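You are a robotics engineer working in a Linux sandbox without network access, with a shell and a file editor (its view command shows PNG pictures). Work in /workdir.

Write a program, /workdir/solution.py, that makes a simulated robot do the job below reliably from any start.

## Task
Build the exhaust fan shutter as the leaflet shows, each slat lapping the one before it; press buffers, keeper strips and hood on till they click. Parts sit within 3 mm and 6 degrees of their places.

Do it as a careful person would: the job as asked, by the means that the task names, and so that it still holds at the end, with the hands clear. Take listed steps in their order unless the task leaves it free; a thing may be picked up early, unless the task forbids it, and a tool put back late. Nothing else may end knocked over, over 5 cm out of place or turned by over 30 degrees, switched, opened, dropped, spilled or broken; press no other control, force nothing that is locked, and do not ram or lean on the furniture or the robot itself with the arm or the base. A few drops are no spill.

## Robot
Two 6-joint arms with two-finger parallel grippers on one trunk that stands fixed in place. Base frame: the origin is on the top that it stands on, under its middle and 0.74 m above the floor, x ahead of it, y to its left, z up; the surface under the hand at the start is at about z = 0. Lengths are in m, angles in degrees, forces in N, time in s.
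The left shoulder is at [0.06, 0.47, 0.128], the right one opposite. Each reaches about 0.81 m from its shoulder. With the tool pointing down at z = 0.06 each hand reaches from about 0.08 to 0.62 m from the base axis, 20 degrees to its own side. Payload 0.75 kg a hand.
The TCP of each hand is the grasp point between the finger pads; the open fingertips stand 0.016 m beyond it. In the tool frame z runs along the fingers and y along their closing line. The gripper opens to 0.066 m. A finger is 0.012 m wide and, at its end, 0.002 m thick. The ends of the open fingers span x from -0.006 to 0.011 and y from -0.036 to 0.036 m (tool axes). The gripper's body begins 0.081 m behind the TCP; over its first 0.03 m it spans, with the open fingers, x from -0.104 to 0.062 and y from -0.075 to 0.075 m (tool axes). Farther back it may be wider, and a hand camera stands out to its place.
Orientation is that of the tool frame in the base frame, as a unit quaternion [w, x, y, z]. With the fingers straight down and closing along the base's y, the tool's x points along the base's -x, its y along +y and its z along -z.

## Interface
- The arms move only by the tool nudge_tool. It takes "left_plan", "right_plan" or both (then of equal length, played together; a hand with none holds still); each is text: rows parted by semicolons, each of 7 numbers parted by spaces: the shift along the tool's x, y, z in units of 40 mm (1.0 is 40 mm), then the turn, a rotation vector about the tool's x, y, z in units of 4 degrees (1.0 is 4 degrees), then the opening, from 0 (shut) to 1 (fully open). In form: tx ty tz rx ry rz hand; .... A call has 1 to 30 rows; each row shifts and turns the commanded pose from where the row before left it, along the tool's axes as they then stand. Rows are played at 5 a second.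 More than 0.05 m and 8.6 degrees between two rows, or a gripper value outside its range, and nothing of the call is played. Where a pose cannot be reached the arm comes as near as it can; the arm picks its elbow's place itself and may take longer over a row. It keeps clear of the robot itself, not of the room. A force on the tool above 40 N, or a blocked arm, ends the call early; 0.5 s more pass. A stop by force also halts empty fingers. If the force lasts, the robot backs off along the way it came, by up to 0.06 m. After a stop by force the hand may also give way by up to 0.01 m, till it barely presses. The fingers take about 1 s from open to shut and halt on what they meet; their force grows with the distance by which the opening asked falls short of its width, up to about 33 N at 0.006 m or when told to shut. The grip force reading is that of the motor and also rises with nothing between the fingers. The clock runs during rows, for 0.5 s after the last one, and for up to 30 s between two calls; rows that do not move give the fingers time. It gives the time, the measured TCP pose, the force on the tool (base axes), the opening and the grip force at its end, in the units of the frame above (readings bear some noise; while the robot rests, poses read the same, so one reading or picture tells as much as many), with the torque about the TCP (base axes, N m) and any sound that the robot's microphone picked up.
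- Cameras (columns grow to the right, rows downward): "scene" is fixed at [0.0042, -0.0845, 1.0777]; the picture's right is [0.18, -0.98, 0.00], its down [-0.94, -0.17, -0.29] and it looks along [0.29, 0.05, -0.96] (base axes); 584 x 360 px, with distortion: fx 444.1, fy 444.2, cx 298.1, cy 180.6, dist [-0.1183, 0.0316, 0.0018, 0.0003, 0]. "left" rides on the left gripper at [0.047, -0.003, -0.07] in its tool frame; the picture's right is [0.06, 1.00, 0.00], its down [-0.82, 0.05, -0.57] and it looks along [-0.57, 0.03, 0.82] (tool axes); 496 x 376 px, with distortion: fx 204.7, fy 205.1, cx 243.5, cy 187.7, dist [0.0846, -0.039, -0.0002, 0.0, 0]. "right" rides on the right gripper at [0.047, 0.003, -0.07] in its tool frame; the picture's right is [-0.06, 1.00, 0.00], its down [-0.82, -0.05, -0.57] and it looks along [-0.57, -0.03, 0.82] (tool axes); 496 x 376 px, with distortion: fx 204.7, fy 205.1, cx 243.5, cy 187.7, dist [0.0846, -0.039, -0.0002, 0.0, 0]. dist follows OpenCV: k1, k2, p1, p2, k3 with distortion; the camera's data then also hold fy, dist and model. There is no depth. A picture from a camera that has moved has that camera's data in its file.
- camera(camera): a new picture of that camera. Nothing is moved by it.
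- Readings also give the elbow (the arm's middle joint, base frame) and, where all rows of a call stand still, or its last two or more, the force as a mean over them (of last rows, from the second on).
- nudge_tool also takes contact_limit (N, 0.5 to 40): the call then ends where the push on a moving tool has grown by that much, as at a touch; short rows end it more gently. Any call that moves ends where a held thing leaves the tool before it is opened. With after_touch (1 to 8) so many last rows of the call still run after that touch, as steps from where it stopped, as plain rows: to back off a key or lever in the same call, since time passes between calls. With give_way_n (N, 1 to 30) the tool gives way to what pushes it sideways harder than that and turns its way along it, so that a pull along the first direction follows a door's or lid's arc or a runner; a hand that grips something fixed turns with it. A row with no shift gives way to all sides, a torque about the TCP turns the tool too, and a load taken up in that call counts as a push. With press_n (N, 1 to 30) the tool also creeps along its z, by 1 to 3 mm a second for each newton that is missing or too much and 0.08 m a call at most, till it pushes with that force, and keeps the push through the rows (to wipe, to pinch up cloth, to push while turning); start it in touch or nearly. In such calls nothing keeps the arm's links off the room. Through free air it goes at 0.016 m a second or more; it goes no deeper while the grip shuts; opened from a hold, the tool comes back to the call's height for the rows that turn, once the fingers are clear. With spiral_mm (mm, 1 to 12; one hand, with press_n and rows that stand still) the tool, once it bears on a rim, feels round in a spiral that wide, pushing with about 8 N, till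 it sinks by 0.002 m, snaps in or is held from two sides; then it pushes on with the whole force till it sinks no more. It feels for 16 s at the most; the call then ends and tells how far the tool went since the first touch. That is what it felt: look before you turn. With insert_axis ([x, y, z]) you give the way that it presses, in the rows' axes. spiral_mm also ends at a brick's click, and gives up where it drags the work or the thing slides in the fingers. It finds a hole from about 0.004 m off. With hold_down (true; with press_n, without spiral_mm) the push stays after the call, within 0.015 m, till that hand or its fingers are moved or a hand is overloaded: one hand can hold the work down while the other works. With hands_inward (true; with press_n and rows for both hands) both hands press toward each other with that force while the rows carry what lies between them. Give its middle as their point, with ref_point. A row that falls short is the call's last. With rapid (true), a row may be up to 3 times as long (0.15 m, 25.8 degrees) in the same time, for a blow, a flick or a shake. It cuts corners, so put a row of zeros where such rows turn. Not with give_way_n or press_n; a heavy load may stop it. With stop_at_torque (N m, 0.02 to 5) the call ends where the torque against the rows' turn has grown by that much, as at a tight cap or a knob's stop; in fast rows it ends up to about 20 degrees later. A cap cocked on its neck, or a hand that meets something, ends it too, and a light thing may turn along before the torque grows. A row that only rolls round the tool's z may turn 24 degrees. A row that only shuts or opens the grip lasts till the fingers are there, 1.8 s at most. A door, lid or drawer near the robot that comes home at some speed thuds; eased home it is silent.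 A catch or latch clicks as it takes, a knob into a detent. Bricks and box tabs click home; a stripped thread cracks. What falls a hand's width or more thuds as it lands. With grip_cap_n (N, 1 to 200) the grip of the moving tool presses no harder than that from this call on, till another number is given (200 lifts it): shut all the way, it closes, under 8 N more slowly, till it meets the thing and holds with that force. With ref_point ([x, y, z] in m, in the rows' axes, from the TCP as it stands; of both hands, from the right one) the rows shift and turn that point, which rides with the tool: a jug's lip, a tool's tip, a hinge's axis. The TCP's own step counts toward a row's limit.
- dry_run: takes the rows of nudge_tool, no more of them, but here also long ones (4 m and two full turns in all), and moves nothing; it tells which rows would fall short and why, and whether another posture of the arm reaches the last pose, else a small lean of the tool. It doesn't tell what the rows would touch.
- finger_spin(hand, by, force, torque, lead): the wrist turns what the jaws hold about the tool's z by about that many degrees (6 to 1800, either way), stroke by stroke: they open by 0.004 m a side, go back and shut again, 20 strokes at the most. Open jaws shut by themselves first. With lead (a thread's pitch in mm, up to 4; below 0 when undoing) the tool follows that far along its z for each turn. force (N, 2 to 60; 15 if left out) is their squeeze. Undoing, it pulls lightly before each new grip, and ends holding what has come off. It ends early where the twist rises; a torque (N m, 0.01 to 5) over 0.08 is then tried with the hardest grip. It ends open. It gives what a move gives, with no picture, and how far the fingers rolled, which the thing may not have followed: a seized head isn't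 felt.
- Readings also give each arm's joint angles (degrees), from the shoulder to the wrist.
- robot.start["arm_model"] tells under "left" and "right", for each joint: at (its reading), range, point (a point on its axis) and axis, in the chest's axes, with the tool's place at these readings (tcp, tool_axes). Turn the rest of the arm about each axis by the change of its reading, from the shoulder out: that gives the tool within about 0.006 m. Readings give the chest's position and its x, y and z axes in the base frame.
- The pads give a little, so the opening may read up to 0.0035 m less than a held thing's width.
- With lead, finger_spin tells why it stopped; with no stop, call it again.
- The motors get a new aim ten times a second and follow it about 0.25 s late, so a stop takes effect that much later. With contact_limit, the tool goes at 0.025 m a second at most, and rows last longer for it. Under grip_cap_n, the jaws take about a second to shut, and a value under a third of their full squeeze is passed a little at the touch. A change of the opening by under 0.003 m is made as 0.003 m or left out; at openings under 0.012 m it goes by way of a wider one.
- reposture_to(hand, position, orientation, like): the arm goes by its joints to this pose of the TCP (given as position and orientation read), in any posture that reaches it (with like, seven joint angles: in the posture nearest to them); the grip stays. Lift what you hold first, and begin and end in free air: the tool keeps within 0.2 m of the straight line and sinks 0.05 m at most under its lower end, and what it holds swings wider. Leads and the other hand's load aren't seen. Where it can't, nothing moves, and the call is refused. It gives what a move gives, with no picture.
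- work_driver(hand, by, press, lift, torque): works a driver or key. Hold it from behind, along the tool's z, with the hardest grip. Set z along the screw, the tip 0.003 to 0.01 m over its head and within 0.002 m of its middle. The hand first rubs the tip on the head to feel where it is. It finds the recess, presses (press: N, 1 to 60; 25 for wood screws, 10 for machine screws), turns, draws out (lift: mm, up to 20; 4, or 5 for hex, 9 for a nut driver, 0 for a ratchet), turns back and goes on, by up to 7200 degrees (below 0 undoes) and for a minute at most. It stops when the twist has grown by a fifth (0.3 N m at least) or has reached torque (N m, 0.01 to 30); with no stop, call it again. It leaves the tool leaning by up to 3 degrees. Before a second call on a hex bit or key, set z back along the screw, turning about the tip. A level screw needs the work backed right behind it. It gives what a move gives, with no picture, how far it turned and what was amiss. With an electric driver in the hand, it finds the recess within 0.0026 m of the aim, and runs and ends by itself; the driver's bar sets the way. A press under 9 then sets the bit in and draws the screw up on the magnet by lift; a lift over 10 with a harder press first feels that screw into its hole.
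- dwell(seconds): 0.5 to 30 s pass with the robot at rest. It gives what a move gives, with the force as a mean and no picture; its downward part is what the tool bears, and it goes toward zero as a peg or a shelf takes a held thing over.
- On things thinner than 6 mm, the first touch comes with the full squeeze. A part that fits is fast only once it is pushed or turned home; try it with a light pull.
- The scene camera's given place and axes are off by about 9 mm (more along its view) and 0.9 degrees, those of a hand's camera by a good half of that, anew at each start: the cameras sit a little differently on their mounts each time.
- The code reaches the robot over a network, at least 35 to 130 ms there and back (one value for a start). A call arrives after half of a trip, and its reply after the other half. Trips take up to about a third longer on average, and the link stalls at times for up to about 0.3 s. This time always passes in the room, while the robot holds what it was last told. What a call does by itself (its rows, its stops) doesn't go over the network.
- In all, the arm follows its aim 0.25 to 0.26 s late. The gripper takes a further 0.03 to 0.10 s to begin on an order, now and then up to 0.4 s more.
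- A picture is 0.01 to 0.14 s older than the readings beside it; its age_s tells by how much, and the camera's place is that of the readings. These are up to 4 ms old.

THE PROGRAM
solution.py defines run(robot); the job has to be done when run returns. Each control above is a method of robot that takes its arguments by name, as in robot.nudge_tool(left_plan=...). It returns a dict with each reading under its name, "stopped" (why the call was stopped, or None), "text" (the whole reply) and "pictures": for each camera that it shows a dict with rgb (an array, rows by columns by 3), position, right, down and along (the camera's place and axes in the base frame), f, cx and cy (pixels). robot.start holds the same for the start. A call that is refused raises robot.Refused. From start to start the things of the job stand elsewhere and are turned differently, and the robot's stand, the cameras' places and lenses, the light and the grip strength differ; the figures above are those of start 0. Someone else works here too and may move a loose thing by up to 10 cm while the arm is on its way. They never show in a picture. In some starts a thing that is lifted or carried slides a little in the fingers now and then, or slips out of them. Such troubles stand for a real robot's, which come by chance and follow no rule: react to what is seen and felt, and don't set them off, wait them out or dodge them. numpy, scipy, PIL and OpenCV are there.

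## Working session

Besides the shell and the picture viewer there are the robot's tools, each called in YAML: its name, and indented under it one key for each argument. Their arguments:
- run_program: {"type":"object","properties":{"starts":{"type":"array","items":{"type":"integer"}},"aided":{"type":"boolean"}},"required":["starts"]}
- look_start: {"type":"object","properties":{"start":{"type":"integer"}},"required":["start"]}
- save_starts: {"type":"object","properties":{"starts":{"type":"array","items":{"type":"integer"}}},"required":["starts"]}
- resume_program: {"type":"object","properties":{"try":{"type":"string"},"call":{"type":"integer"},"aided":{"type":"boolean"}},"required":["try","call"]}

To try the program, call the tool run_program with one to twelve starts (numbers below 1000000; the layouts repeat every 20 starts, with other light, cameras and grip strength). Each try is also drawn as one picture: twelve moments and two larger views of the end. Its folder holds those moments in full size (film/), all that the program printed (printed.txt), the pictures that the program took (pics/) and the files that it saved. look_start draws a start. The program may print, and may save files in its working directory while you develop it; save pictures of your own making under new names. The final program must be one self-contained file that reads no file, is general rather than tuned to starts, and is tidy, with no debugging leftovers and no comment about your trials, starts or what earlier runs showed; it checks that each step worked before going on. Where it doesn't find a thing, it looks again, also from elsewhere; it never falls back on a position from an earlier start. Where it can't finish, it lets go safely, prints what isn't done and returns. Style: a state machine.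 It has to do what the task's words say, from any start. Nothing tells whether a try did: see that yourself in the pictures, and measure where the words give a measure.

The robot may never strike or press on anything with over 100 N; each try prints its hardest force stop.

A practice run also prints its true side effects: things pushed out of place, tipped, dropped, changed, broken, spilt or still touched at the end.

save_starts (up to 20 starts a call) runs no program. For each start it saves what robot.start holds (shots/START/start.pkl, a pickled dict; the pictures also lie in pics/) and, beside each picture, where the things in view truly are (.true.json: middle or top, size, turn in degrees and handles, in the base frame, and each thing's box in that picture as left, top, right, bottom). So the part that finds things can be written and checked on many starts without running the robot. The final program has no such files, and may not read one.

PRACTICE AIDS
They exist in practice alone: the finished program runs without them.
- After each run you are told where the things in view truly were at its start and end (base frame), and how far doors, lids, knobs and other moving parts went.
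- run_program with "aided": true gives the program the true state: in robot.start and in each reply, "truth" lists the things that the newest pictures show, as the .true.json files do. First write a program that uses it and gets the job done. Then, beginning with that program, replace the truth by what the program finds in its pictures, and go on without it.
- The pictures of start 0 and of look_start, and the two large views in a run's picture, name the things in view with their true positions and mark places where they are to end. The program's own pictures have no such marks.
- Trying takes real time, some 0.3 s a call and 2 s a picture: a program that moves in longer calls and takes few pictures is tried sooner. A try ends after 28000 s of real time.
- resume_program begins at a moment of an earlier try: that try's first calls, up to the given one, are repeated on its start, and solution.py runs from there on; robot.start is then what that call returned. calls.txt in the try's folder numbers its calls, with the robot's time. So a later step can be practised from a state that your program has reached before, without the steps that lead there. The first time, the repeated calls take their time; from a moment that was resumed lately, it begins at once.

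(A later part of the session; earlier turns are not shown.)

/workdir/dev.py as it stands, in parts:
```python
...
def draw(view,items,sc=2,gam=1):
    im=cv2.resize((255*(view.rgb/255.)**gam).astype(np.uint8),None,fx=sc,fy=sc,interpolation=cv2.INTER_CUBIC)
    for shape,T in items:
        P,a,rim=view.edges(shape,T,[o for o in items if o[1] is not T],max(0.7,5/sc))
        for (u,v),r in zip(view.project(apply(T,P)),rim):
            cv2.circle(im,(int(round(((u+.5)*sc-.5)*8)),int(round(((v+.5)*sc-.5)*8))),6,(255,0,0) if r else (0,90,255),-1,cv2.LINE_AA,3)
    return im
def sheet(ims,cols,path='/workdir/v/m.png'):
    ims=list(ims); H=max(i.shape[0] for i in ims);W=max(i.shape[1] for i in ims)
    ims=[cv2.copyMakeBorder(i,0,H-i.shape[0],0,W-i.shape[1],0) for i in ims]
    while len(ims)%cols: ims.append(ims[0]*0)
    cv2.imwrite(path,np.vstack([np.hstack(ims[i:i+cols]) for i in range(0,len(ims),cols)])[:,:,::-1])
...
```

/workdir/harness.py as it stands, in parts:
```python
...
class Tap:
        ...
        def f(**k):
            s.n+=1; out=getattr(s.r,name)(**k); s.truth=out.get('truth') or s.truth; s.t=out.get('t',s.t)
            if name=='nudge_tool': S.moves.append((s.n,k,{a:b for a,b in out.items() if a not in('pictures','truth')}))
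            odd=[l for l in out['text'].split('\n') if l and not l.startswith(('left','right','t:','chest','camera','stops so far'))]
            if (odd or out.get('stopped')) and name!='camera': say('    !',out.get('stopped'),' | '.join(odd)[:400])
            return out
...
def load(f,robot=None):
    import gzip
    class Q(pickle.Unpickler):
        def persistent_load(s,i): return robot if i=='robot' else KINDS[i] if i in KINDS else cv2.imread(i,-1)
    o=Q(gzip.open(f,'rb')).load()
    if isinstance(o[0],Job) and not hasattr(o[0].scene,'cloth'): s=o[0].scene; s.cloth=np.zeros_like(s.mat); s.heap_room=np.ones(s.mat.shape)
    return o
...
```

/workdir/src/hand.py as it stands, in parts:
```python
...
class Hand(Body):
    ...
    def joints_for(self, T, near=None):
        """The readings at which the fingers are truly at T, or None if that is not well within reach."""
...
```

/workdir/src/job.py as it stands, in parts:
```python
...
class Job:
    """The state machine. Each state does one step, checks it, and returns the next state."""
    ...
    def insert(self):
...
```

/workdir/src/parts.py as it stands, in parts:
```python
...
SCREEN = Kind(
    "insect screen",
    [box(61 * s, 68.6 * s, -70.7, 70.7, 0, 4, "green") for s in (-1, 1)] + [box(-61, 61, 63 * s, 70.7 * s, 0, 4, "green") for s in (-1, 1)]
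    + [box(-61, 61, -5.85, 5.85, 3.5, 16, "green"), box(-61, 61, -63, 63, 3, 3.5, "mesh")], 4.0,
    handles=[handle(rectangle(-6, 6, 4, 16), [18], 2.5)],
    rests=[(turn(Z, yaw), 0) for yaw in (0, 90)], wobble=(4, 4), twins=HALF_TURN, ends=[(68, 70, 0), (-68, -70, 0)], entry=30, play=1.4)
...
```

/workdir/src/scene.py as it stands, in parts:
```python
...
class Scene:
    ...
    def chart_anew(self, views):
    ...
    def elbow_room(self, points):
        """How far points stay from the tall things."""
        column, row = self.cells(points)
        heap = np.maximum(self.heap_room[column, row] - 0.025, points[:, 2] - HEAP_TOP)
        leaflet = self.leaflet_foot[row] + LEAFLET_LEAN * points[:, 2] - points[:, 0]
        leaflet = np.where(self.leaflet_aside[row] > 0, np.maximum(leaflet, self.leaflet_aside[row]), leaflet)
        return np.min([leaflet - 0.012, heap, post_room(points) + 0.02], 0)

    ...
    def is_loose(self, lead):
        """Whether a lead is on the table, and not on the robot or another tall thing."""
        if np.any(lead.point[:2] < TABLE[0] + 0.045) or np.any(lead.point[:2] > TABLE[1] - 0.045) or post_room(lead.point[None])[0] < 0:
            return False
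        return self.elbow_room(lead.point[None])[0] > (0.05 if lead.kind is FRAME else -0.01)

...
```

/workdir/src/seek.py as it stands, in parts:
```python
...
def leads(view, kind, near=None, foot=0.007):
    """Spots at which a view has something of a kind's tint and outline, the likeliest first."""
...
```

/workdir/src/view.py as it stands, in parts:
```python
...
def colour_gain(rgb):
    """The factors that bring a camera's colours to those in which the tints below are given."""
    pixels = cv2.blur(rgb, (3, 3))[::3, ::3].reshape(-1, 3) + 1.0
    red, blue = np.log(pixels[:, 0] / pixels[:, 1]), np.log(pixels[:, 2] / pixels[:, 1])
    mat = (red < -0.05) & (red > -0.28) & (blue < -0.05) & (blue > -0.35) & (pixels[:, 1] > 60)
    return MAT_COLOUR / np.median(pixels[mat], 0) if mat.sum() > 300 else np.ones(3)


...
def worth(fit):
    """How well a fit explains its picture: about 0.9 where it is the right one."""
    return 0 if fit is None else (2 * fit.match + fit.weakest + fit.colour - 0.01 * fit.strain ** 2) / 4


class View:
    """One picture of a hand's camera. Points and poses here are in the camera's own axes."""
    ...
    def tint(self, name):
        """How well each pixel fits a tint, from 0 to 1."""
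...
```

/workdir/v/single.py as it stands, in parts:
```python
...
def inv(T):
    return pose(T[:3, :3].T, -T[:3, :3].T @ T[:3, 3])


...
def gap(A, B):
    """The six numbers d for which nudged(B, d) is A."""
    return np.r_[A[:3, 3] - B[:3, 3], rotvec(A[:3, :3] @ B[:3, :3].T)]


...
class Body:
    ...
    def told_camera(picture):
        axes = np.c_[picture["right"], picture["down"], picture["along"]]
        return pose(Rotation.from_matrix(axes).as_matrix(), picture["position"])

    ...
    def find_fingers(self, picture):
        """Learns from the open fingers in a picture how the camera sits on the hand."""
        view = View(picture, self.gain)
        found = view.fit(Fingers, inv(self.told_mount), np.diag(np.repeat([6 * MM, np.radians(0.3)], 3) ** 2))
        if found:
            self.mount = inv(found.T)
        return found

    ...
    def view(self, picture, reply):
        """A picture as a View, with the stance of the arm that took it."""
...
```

View /workdir/runs/035_start112/film.png

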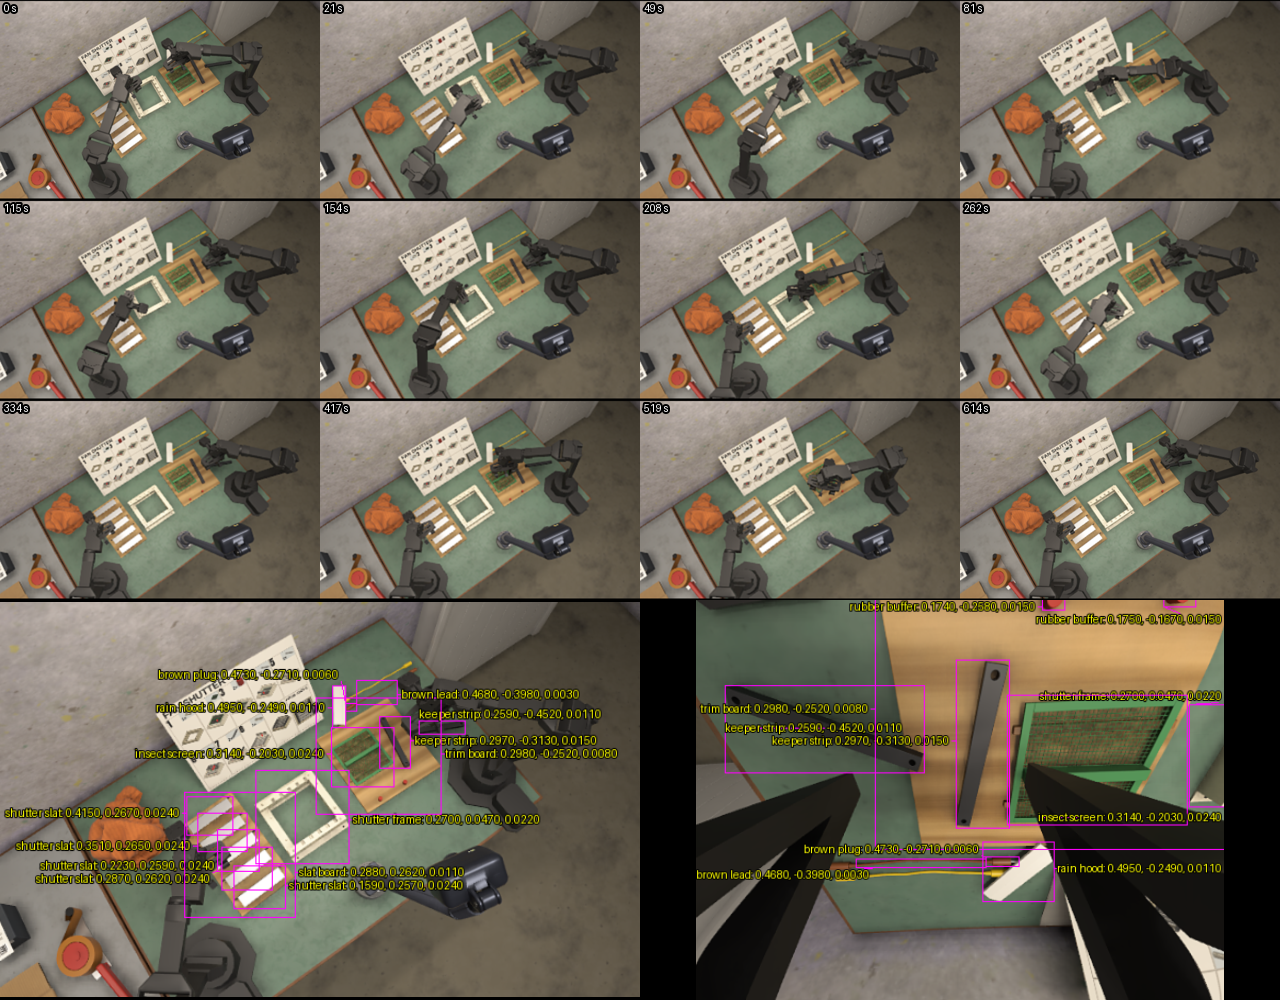

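```bash
cd /workdir && head -5 runs/035_start112/calls.txt | cut -c1-300; cat runs/035_start112/pics/004_right.json | head -50; ls runs/035_start112/pics/*.png | tr '\n' ' ' | sed 's#runs/035_start112/pics/##g'; cat sh.py; sed -n 88,237p src/view.py
```

```text
1 3.0 s nudge_tool
2 5.2 s nudge_tool
3 5.4 s camera
4 7.7 s nudge_tool
5 7.8 s camera
{"position": [0.1406, -0.0986, 0.3173], "right": [0.0591, 0.9983, -0.0009], "down": [0.8165, -0.0477, 0.5754], "along": [0.5742, -0.0347, -0.8179], "f": 204.7, "cx": 243.5, "cy": 187.7, "fy": 205.1, "dist": [0.0846, -0.039, -0.0002, 0.0, 0], "model": "radial", "age_s": 0.039}000_left.png 000_right.png 000_scene.png 004_right.png 006_right.png 009_right.png 011_right.png 013_right.png 018_left.png 020_left.png 023_left.png 025_left.png 027_left.png 031_left.png 033_left.png 036_left.png 038_left.png 041_left.png 044_left.png 048_right.png 051_right.png 054_right.png 058_right.png 065_left.png 081_left.png 101_left.png 104_left.png 106_left.png 108_left.png 112_right.png 115_right.png 117_right.png 122_right.png 124_right.png 126_right.png 129_right.png 131_right.png 134_left.png 136_left.png 139_left.png 141_left.png 143_left.png 148_left.png 150_left.png 152_left.png 154_left.png 156_left.png 160_right.png 162_right.png 164_right.png 166_right.png 168_right.png 171_right.png 175_right.png 177_right.png 179_right.png 181_right.png 184_right.png 187_left.png 189_left.png 191_left.png 193_left.png 195_left.png 199_right.png 203_right.png 205_right.png 207_right.png 210_right.png 212_right.png 215_left.png 217_left.png 219_left.png 221_left.png 224_left.png 228_left.png 230_left.png 232_left.png 234_left.png 237_left.png 240_right.png 242_right.png 244_right.png 246_right.png 248_right.png 251_right.png 255_right.png 257_right.png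 259_right.png 261_right.png 263_right.png 266_left.png 269_left.png 271_left.png 273_left.png 275_left.png 278_right.png 283_right.png 285_right.png 287_right.png 289_right.png 291_right.png 294_left.png 296_left.png 298_left.png 301_left.png 303_left.png 307_left.png 309_left.png 311_left.png 313_left.png 315_left.png 319_right.png 321_right.png 323_right.png 325_right.png 327_right.png 329_right.png 333_right.png 335_right.png 338_right.png 340_right.png 342_right.png 345_left.png 347_left.png 349_left.png 351_left.png 353_left.png 358_left.png 360_left.png 362_left.png 364_left.png 366_left.png 369_right.png 371_right.png 373_right.png 375_right.png 377_right.png import sys,glob,cv2,numpy as np
from dev import sheet
run=sys.argv[1]; cols=int(sys.argv[2]); sc=float(sys.argv[3])
ims=[]
for p in sys.argv[4:]:
    for f in sorted(glob.glob(f'/workdir/runs/{run}*/{p}*.jpg')+glob.glob(f'/workdir/runs/{run}*/{p}*.png')+glob.glob(f'/workdir/runs/{run}*/dbg/{p}*.jpg')):
        im=cv2.imread(f)[:,:,::-1]; im=cv2.resize(im,None,fx=sc,fy=sc,interpolation=cv2.INTER_AREA if sc<1 else cv2.INTER_CUBIC).copy()
        cv2.putText(im,f.split('/')[-1][:-4],(3,14),0,0.5,(255,255,0),1,cv2.LINE_AA); ims.append(im)
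sheet(ims,cols); print(len(ims))
            elif name == "dark":
                found = ramp(red, 0.2, 0.13) * ramp(g, 170, 130) * ramp(blue, -0.22, -0.15)
                found = ramp(red, -0.10, -0.05) * np.maximum(found, ramp(g, 45, 32) * ramp(red, 0.7, 0.55))
            elif name == "black":
                found = ramp(g, 75, 50)
            elif name == "green":
                found = ramp(red, -0.24, -0.36)
            elif name == "mat":
                found = ramp(red, -0.03, -0.07) * ramp(red, -0.32, -0.26) * ramp(g, 30, 45)
            elif name == "cloth":
                found = ramp(red, 0.42, 0.5)
            elif name == "red":
                found = ramp(red, 0.5, 0.8) * ramp(red + blue, 0.1, 0.35)
            else:
                found = ramp(red, 0.12, 0.18) * ramp(red, 0.62, 0.52) * ramp(blue, -0.25, -0.33)
            self.maps[name] = (found if self.changes is None or name == "black" else found * self.changes).astype(np.float32)
        return self.maps[name]

    def sought(self, name, blur=0.0):
        """A tint, less what known things account for. Pale things on pale ones show only by what has changed."""
        if (name, blur) not in self.maps:
            found = self.tint(name)
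            if name in self.known and (name != "pale" or self.changes is None):
                found = found * (1 - cv2.dilate(self.known[name], np.ones((5, 5))))
            self.maps[name, blur] = cv2.GaussianBlur(found, (0, 0), blur) if blur else found
        return self.maps[name, blur]

    def discount(self, shape, T):
        """Notes which pixels a known shape at T accounts for."""
        self.maps = {}
        for solid, tint in enumerate(shape.tints[:-1]):
            points = apply(T, np.linspace(shape.heads[shape.owner == solid], shape.tails[shape.owner == solid], 5).reshape(-1, 3))
            self.fill(self.known.setdefault(tint, np.zeros_like(self.free)), points[points[:, 2] > 0.01], 1)

    def keep_changes(self, earlier, motion, level):
        """Blanks the tints wherever an earlier view from about the same place shows the same.

        `motion` takes what lies at the height `level` back to where it lay then."""
        height, width = self.free.shape
        camera = self.camera
        rays = self.rays(np.stack(np.meshgrid(np.arange(width), np.arange(height)), -1)) @ camera[:3, :3].T
        points = camera[:3, 3] + rays * (level - camera[2, 3]) / np.minimum(rays[:, 2:], -1e-3)
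        pixels = earlier.project(apply(inv(earlier.camera) @ motion, points)).reshape(height, width, 2)
        steps = [np.abs(np.log((self.image + 20) / (self.read(earlier.image, pixels + shift) + 20))).max(2)
                 for shift in itertools.product((-0.8, 0, 0.8), repeat=2)]
        changes = np.where(earlier.shows(pixels), ramp(np.min(steps, 0), 0.03, 0.09), 1).astype(np.float32)
        self.changes, self.maps = cv2.medianBlur(changes, 3), {}

    def edges(self, shape, T, blockers, spacing):
        """The edge points of a shape at T that no blocker hides, in its own axes. A blocker with no place rides on the shape."""
        points, across, rim = shape.edges(inv(T)[:3, 3], spacing / self.focal[0])
        seen = self.shows(self.project(apply(T, points)))
        for other, place in blockers:
            place = T if place is None else place
            eye = inv(place)[:3, 3]
            seen &= other.cast(eye, apply(inv(place) @ T, points) - eye, -0.7 * MM)[0] > 1
        return points[seen], across[seen] / self.focal[0], rim[seen]

    def search(self, shape, T, spread, blockers, rng):
        """A few shifts of T, drawn within the covariance `spread`, at which the rims part the tint from the rest."""
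        points, across, rim = self.edges(shape, T, blockers, shape.spacing)
        if rim.sum() < 8:
            return []
        root = np.linalg.cholesky(spread + 1e-12 * np.eye(6))
        jac = self.jacobian(T, points[rim], across[rim])[0] @ root
        picks = np.searchsorted(np.cumsum(leverage(jac)), (np.arange(90) + 0.5) / 90 * len(jac))
        points, across, jac = points[rim][picks] @ T[:3, :3].T, across[rim][picks] @ T[:3, :3].T, jac[picks]
        draws = rng.normal(size=(1500, 6)) * rng.uniform(0.3, 1.5, (1500, 1))
        for blur in (4.0, 3.0, 2.0, 1.2, 1.2):
            shifts = draws @ root.T
            turned = Rotation.from_rotvec(shifts[:, 3:]).as_matrix().transpose(0, 2, 1)
            inner, outer = (self.project((points + s * (blur + 0.5) * across) @ turned + (T[:3, 3] + shifts[:, None, :3]))
                            for s in (-1, 1))
            image = self.sought(shape.tint, blur * 0.7)
            contrast = (self.read(image, inner) - self.read(image, outer)) * (self.shows(inner) & self.shows(outer))
            best = np.argsort(0.006 * (draws ** 2).sum(1) - contrast.mean(1))
            kept = []
            for draw in draws[best[:150]]:
                if all(np.abs(jac @ (draw - other)).mean() > 0.7 * blur for other in kept) and len(kept) < 10:
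                    kept.append(draw)
            local = np.linalg.cholesky(np.linalg.inv(jac.T @ jac / len(jac) / (0.6 * blur) ** 2 + 6 * np.eye(6)))
            draws = np.vstack([kept] + [k + rng.normal(size=(n, 6)) @ local.T * rng.uniform(0.3, 1, (n, 1))
                                        for k, n in zip(kept, (200, 120, 80) + (40,) * 7)])
        return [root @ draw for draw in kept[:3]]

    def jacobian(self, T, points, across):
        """How each edge moves across itself (px) as T is nudged; also its pixels and its normals there."""
        at = apply(T, points)
        pixels = self.project(at)
        along = unit(self.project(at + 1e-4 * unit(np.cross(at, across @ T[:3, :3].T))) - pixels)
        normals = along[:, ::-1] * (1, -1)
        normals *= np.sign(((self.project(at + across @ T[:3, :3].T) - pixels) * normals).sum(1))[:, None]
        slope = np.stack([((self.project(at + 1e-5 * axis) - pixels) * normals).sum(1) / 1e-5 for axis in (X, Y, Z)], 1)
        return np.c_[slope, np.cross(at - T[:3, 3], slope)], pixels, normals

    def steps(self, pixels, normals, rim, tint, reach):
        """Where along each normal the colour makes a step, and how likely each step is the edge sought."""
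        offsets = np.arange(-reach - 1, reach + 1.01, 0.5)
        line = pixels[:, None] + normals[:, None] * offsets[:, None]
        colours = sum(self.read(self.image, line + k * normals[:, None, ::-1] * (1, -1), cv2.INTER_CUBIC) for k in (-1, 0, 1)) / 3
        slope = np.linalg.norm(colours[:, 2:] - colours[:, :-2], axis=2)
        before, here, after = slope[:, :-2], slope[:, 1:-1], slope[:, 2:]
        peak = (here > before) & (here >= after) & self.shows(line[:, 2:-2])
        where = offsets[2:-2] + peak * 0.25 * (before - after) / np.minimum(before - 2 * here + after, -1e-6)
        weight = peak * ramp(here / (colours[:, 2:-2].mean(2) + 40), 0.025, 0.11)
        inside = self.read(self.tint(tint), line[:, 2:-2] - 1.8 * normals[:, None])
        return where, weight * np.where(rim[:, None], 0.15 + 0.85 * inside, 1)

    def refine(self, shape, T0, spread, blockers, shift):
        """Pulls the shape's edges, from T0 nudged by `shift`, onto the picture's."""
        T, prior = nudged(T0, shift), np.linalg.inv(spread + 1e-12 * np.eye(6))
        scale = np.repeat([3 * MM, np.radians(3)], 3)
        for widths in ((2.5, 2.0, 1.5, 1.2), (1.2, 1.0, 0.8, 0.8)):
            points, across, rim = self.edges(shape, T, blockers, shape.spacing)
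            if len(points) < 8:
                return None
            jac, pixels, normals = self.jacobian(T, points, across)
            where, weight = self.steps(pixels, normals, rim, shape.tint, 2 * widths[0] + 1)
            worth = leverage(jac * scale) * np.where(rim, 1, 0.6)
            step, pull = np.zeros(6), prior @ gap(T0, T)
            for width in widths:
                like = weight * np.exp(-0.5 * ((where - (jac @ step)[:, None]) / width) ** 2)
                total = like.sum(1)
                found, trust = (like * where).sum(1) / (total + 1e-9), total / (total + 0.15)
                weighted = jac.T * trust * worth / max(1, len(jac) / 50) / (0.6 * width) ** 2
                step = np.linalg.solve(weighted @ jac + prior, weighted @ found + pull)
            alone = step + np.linalg.solve(weighted @ jac + 0.02 * prior, weighted @ (found - jac @ step))
            T, measured = nudged(T, step), nudged(T, alone)
        miss, worth = gap(T, T0), worth / worth.sum()
        close = np.minimum(1.15 * trust, 1) * np.exp(-0.5 * ((found - jac @ step) / 1.2) ** 2)
        inside = self.read(self.tint(shape.tint), pixels + normals * (jac @ step - 1.5)[:, None])
        slack = 0.3 * np.diag(scale ** -2)
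        weakest = eigh((jac.T * worth * close) @ jac + slack, (jac.T * worth) @ jac + slack, eigvals_only=True)[0]
        return SimpleNamespace(T=T, measured=measured, information=weighted @ jac, count=len(jac), match=worth @ close,
                               weakest=weakest, colour=(worth * rim) @ inside / (worth @ rim + 1e-9),
                               strain=np.sqrt(miss @ prior @ miss))

    def fit(self, shape, T, spread, blockers=(), enough=0.0):
        """The pose near T, within the covariance `spread`, at which the shape best explains the picture; or None.

        While the best fit is not worth `enough`, it starts again from a little way to each side."""
        shifts = [np.zeros(6)]
        if np.sqrt(np.trace(spread[:3, :3]) + 0.08 ** 2 * np.trace(spread[3:, 3:])) / T[2, 3] * self.focal[0] > 2:
            shifts += self.search(shape, T, spread, blockers, np.random.default_rng(0))
        best = max((self.refine(shape, T, spread, blockers, shift) for shift in shifts), key=worth)
        for reach in (2 * MM, 4 * MM):
            if best and worth(best) < enough:
                shifts = [gap(best.T, T) + side * reach * spread[k] / spread[k, k] for k in (0, 1) for side in (-1, 1)]
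                best = max([best] + [self.refine(shape, T, spread, blockers, shift) for shift in shifts], key=worth)
        return best
```

```bash
cd /workdir && python sh.py 035_start112 4 0.8 pics/004 pics/009 pics/011 pics/013 pics/122 pics/124 pics/126 pics/129 pics/160 pics/171 pics/199 pics/000_left
```

```text
12
```

View /workdir/v/m.png

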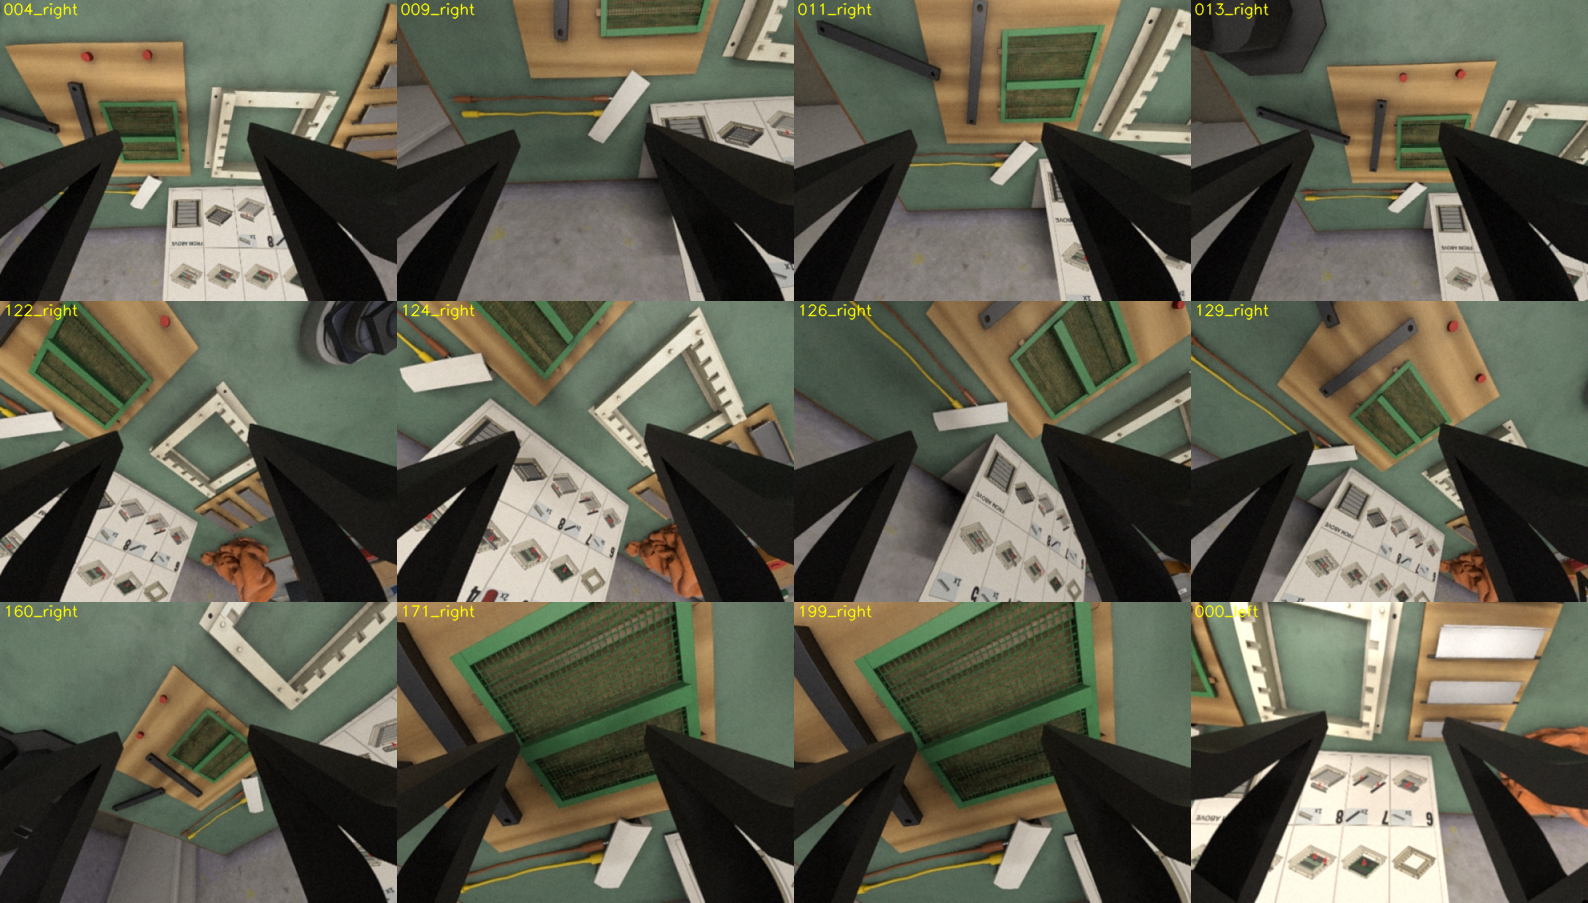

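```bash
cd /workdir && cat dev.py | head -60; cat > t40.py <<'E'
from harness import *
import json,glob
from dev import sheet
from PIL import Image
def pic(f):
    d=json.load(open(f[:-4]+'.json')); d['rgb']=np.array(Image.open(f).convert('RGB')); return d
for run in sys.argv[1:]:
    for side in ('left','right'):
        p=pic(f'runs/{run}/pics/000_{side}.png'); g=colour_gain(p['rgb']); print(run,side,g)
run=sys.argv[1]
g=colour_gain(pic(f'runs/{run}/pics/000_right.png')['rgb'])
ims=[]
for n in('000','004','011','013'):
    p=pic(f'runs/{run}/pics/{n}_right.png'); v=View(p,g); print(n,colour_gain(p['rgb']))
    ims+=[np.clip(v.image,0,255).astype(np.uint8)]+[np.repeat((v.tint(t)*255).astype(np.uint8)[...,None],3,2) for t in('green','mat','wood')]
sheet([cv2.resize(i,None,fx=.8,fy=.8) for i in ims],4)
E
python t40.py 035_start112 035_start109 035_start111 035_start113 035_start115 035_start119 035_start118 035_start101
```

```text
import pickle,sys,time
sys.path.insert(0,'/workdir')
from src.hand import *
U=np.r_[[1e3]*3,[57.3]*3]
np.set_printoptions(linewidth=200,suppress=True,precision=1)
class Rec:
    def __init__(s,robot,run=None,upto=0):
        s.old=pickle.load(open('/workdir/runs/'+run+'/log.pkl','rb'))[:upto+1] if run else []
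        s.r=robot; s.start=s.old[0][2] if run else robot.start; s.Refused=robot.Refused; s.log=[('start',{},s.start)]
    def __getattr__(s,n):
        def f(**k):
            i=len(s.log)
            if i<len(s.old):
                assert s.old[i][0]==n,(i,n); out=s.old[i][2]
                if i==len(s.old)-1: print('=====RESUMED',out.get('t'),s.r.start.get('t'))
            else: out=getattr(s.r,n)(**k)
            s.log.append((n,k,out)); return out
        return f
    def save(s): pickle.dump(s.log,open('log.pkl','wb'))
    def truth(s,name):
        for n,k,r in s.log[::-1]:
            t=[t for t in r.get('truth') or [] if t['name']==name]
            if t: return t
class Replay:
    class Refused(Exception): pass
    class End(BaseException): pass
    def __init__(s,run): s.log=pickle.load(open(run+'/log.pkl','rb')); s.start=s.log[0][2]; s.i=0
    def __getattr__(s,n):
        def f(**k):
            s.i+=1
            if s.i>=len(s.log) or s.log[s.i][0]!=n: raise Replay.End(s.i)
            return s.log[s.i][2]
        return f
def draw(view,items,sc=2,gam=1):
    im=cv2.resize((255*(view.rgb/255.)**gam).astype(np.uint8),None,fx=sc,fy=sc,interpolation=cv2.INTER_CUBIC)
    for shape,T in items:
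        P,a,rim=view.edges(shape,T,[o for o in items if o[1] is not T],max(0.7,5/sc))
        for (u,v),r in zip(view.project(apply(T,P)),rim):
            cv2.circle(im,(int(round(((u+.5)*sc-.5)*8)),int(round(((v+.5)*sc-.5)*8))),6,(255,0,0) if r else (0,90,255),-1,cv2.LINE_AA,3)
    return im
def sheet(ims,cols,path='/workdir/v/m.png'):
    ims=list(ims); H=max(i.shape[0] for i in ims);W=max(i.shape[1] for i in ims)
    ims=[cv2.copyMakeBorder(i,0,H-i.shape[0],0,W-i.shape[1],0) for i in ims]
    while len(ims)%cols: ims.append(ims[0]*0)
    cv2.imwrite(path,np.vstack([np.hstack(ims[i:i+cols]) for i in range(0,len(ims),cols)])[:,:,::-1])
FITS=[]
def spy():
    old=View.fit
    def fit(s,shape,T,cov,bl=()):
        f=old(s,shape,T,cov,bl); FITS.append((s,shape,T,cov,bl,f)); return f
    View.fit=fit
def replay(job,run,quiet=True):
    import io,contextlib,traceback
    spy(); r=Replay(run); r2=Rec(r)
    with contextlib.redirect_stdout(io.StringIO() if quiet else sys.stdout):
        try: job(r2)
        except Replay.End as e: print('replay ended at',e,file=sys.stderr)
        except Exception: traceback.print_exc(limit=-1)
    return r2
035_start112 left [0.93 0.92 0.91]
035_start112 right [1.11 1.06 1.03]
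035_start109 left [1.25 1.26 1.27]
035_start109 right [1.21 1.19 1.2 ]
035_start111 left [1.13 1.08 1.05]
035_start111 right [1.   0.95 0.92]
035_start113 left [1.02 0.99 0.95]
035_start113 right [0.96 0.92 0.91]
035_start115 left [1.01 1.   0.96]
035_start115 right [0.95 0.91 0.88]
035_start119 left [0.95 0.98 0.97]
035_start119 right [0.94 0.92 0.92]
035_start118 left [1.06 1.08 1.1 ]
035_start118 right [1.03 1.02 1.  ]
035_start101 left [0.93 0.95 0.94]
035_start101 right [1.18 1.15 1.14]
000 [1.11 1.06 1.03]
004 [0.95 0.93 0.89]
011 [1.25 1.2  1.17]
013 [1.02 0.99 0.96]
```

View /workdir/v/m.png

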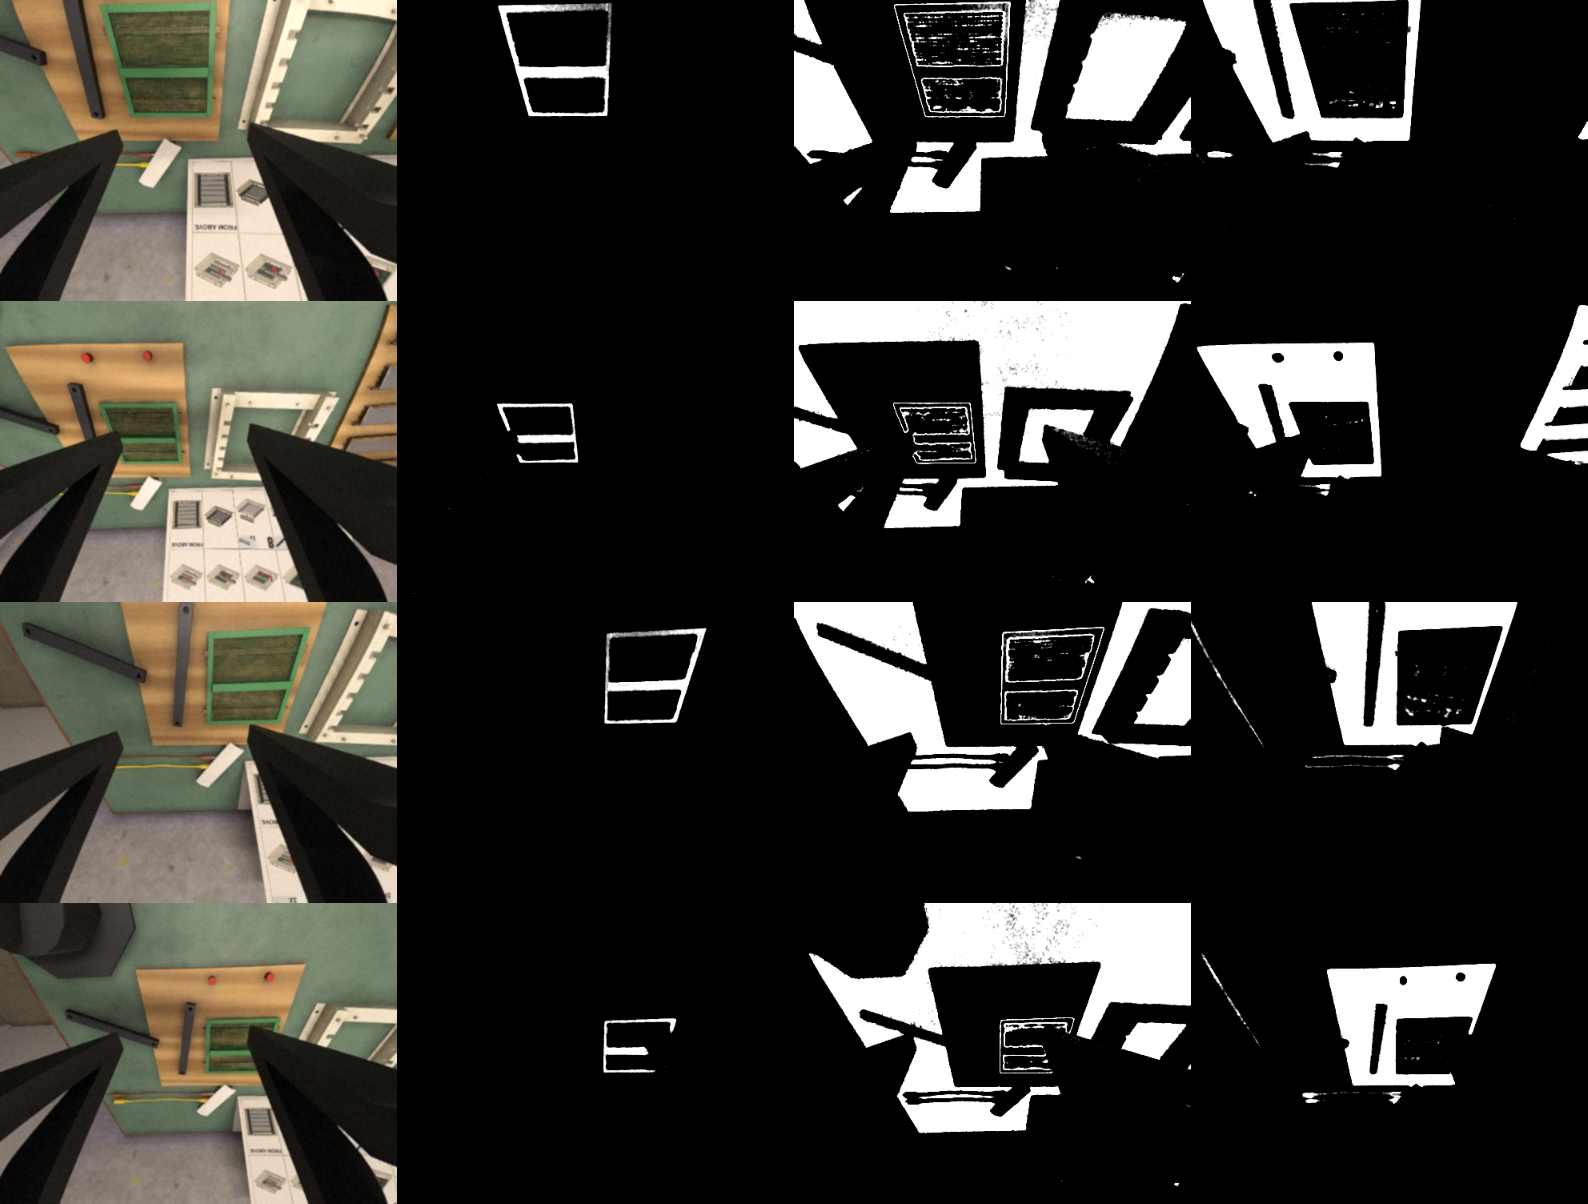

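```bash
cd /workdir && cat > fake.py <<'E'
"""Views from a plain run's pictures."""
from harness import *
import json,glob
from dev import sheet
from PIL import Image
def pic(f):
    d=json.load(open(f[:-4]+'.json')); d['rgb']=np.array(Image.open(f).convert('RGB')); return d
class FakeRobot:
    class Refused(Exception): pass
def job_for(start):
    r=FakeRobot(); r.start=pickle.load(open(f'/workdir/shots/{start}/start.pkl','rb')); return Job(r)
def view_of(job,f,width=0.066):
    side=f[:-4].split('_')[-1]; h=[h for h in job.hands if h.side==side][0]; p=pic(f)
    T=h.told_camera(p)@inv(h.told_mount); e=h.errors; h.errors=0*e; q=h.joints_for(T); h.errors=e
    x,y,z,w=Rotation.from_matrix(T[:3,:3]).as_quat()
    reply={side+'_orientation':[w,x,y,z],side+'_position':T[:3,3],side+'_gripper_width':width,side+'_joint angles':np.insert(np.degrees(q),2,0)}
    h.q=q
    return h.view(p,reply)
E
ls shots | tr '\n' ' '
```

```text
0 1 10 11 12 13 14 15 16 17 18 19 2 3 4 5 6 7 8 9 
```

save_starts:
  starts: [109,112,115]

```text
shots/109: start.pkl, pics/000_scene.true.json, pics/000_right.true.json, pics/000_left.true.json
shots/112: start.pkl, pics/000_scene.true.json, pics/000_right.true.json, pics/000_left.true.json
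shots/115: start.pkl, pics/000_scene.true.json, pics/000_right.true.json, pics/000_left.true.json
```

```bash
cd /workdir && cat > t41.py <<'E'
from fake import *
job=job_for(112); fs=sorted(glob.glob('runs/035_start112/pics/0[0-2]*_[lr]*.png'))[2:]
vs=[view_of(job,f) for f in fs]
job.scene.chart_anew(vs); s=job.scene
ims=[np.repeat((np.clip(l,0,1)*255).astype(np.uint8)[::-1,::-1,None],3,2) for l in (s.mat,s.board,s.paper,s.cloth,s.screen,s.heap_room*5+0.3)]
for v in vs[:4]:
    for l in leads(v,SCREEN): print(l.score,l.point,l.yaw,s.is_loose(l),s.elbow_room(l.point[None]))
ims+=[np.repeat((v.tint('cloth')*255).astype(np.uint8)[...,None],3,2) for v in vs[:3]]
sheet(ims,3)
for v in vs[:3]:
    r,g,b=np.moveaxis(v.image,2,0); red=np.log((r+8)/(g+8)); w=v.tint('wood')>.5; print(np.percentile(red[w],[5,50,95]))
E
python t41.py
```

```text
[0.21 0.26 0.31]
[0.21 0.27 0.32]
[0.2  0.27 0.31]
```

View /workdir/v/m.png

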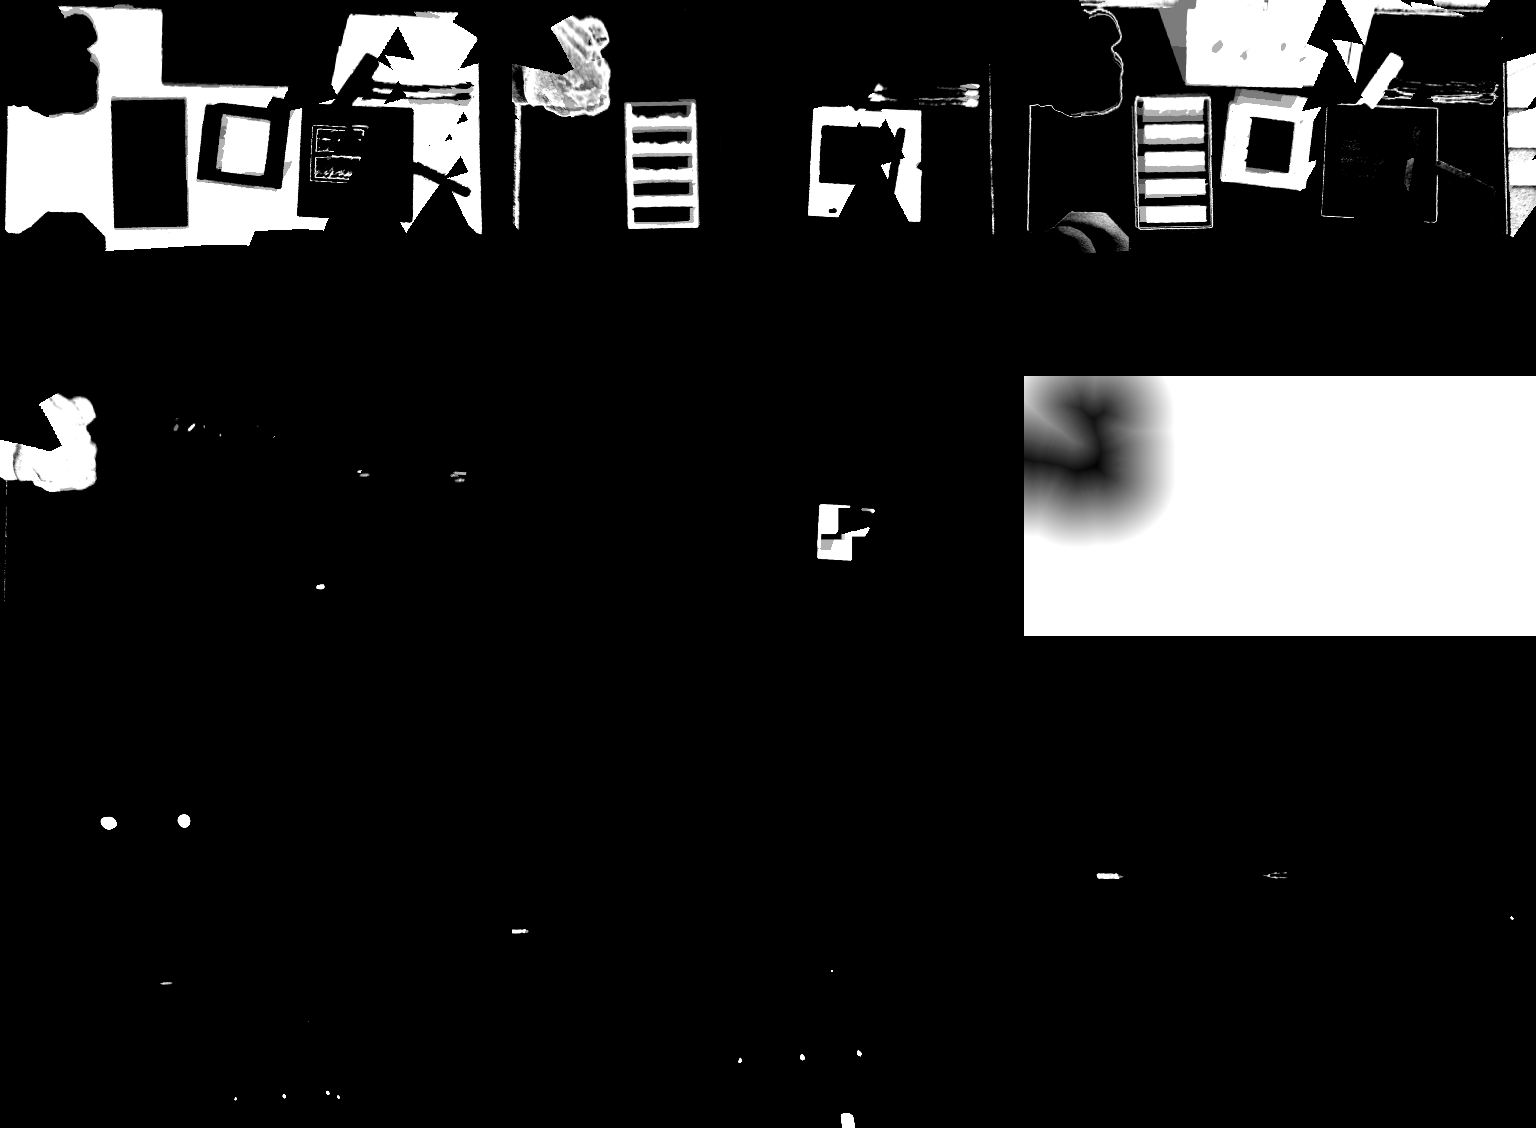

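```bash
cd /workdir && cat > t42.py <<'E'
from fake import *
ims=[]
for st in (112,115,109):
  job=job_for(st)
  for h in job.hands:
    f=h.find_fingers(h.reply['pictures'][h.side]); print(st,h.side,worth(f),f.match,f.weakest,f.colour,f.strain,gap(h.mount,h.told_mount)*U)
    v=h.blank; im=draw(v,[],1); im[v.free==0]=(im[v.free==0]*0.5+(90,0,0)).astype(np.uint8); ims.append(im)
sheet(ims,3)
E
python t42.py
```

```text
112 left 0.9260631500286282 0.9786522112671903 0.9437338638876299 0.8676049335841138 2.5375306873338874 [-3.78 -0.52 -0.11 -0.68 -0.03  0.29]
112 right 0.9571140984216407 0.988698870818361 0.9799727887103556 0.9524998146103396 2.853313008957383 [-2.77  6.33 11.66  0.53  0.08  0.09]
115 left 0.9258473061399025 0.9624640795253031 0.8742654304502425 0.9469980829209995 2.068875246655496 [-7.38 -1.4  -1.64 -0.48  0.04 -0.12]
115 right 0.9757598543400265 0.9914499735568307 0.9763136242467017 0.9717276022043299 1.670381878630959 [ 2.91  4.8  -6.17  0.14  0.08  0.24]
109 left 0.9897079859353052 0.9947956378360584 0.989959737430552 0.9868290101041706 0.8687968384852034 [ 0.21 -0.57  0.37  0.16  0.19  0.06]
109 right 0.9424615599679433 0.9833635105150947 0.9499021722036146 0.900348730221926 2.1709832699483567 [-0.88  6.39 -9.82  0.08  0.26 -0.13]
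```

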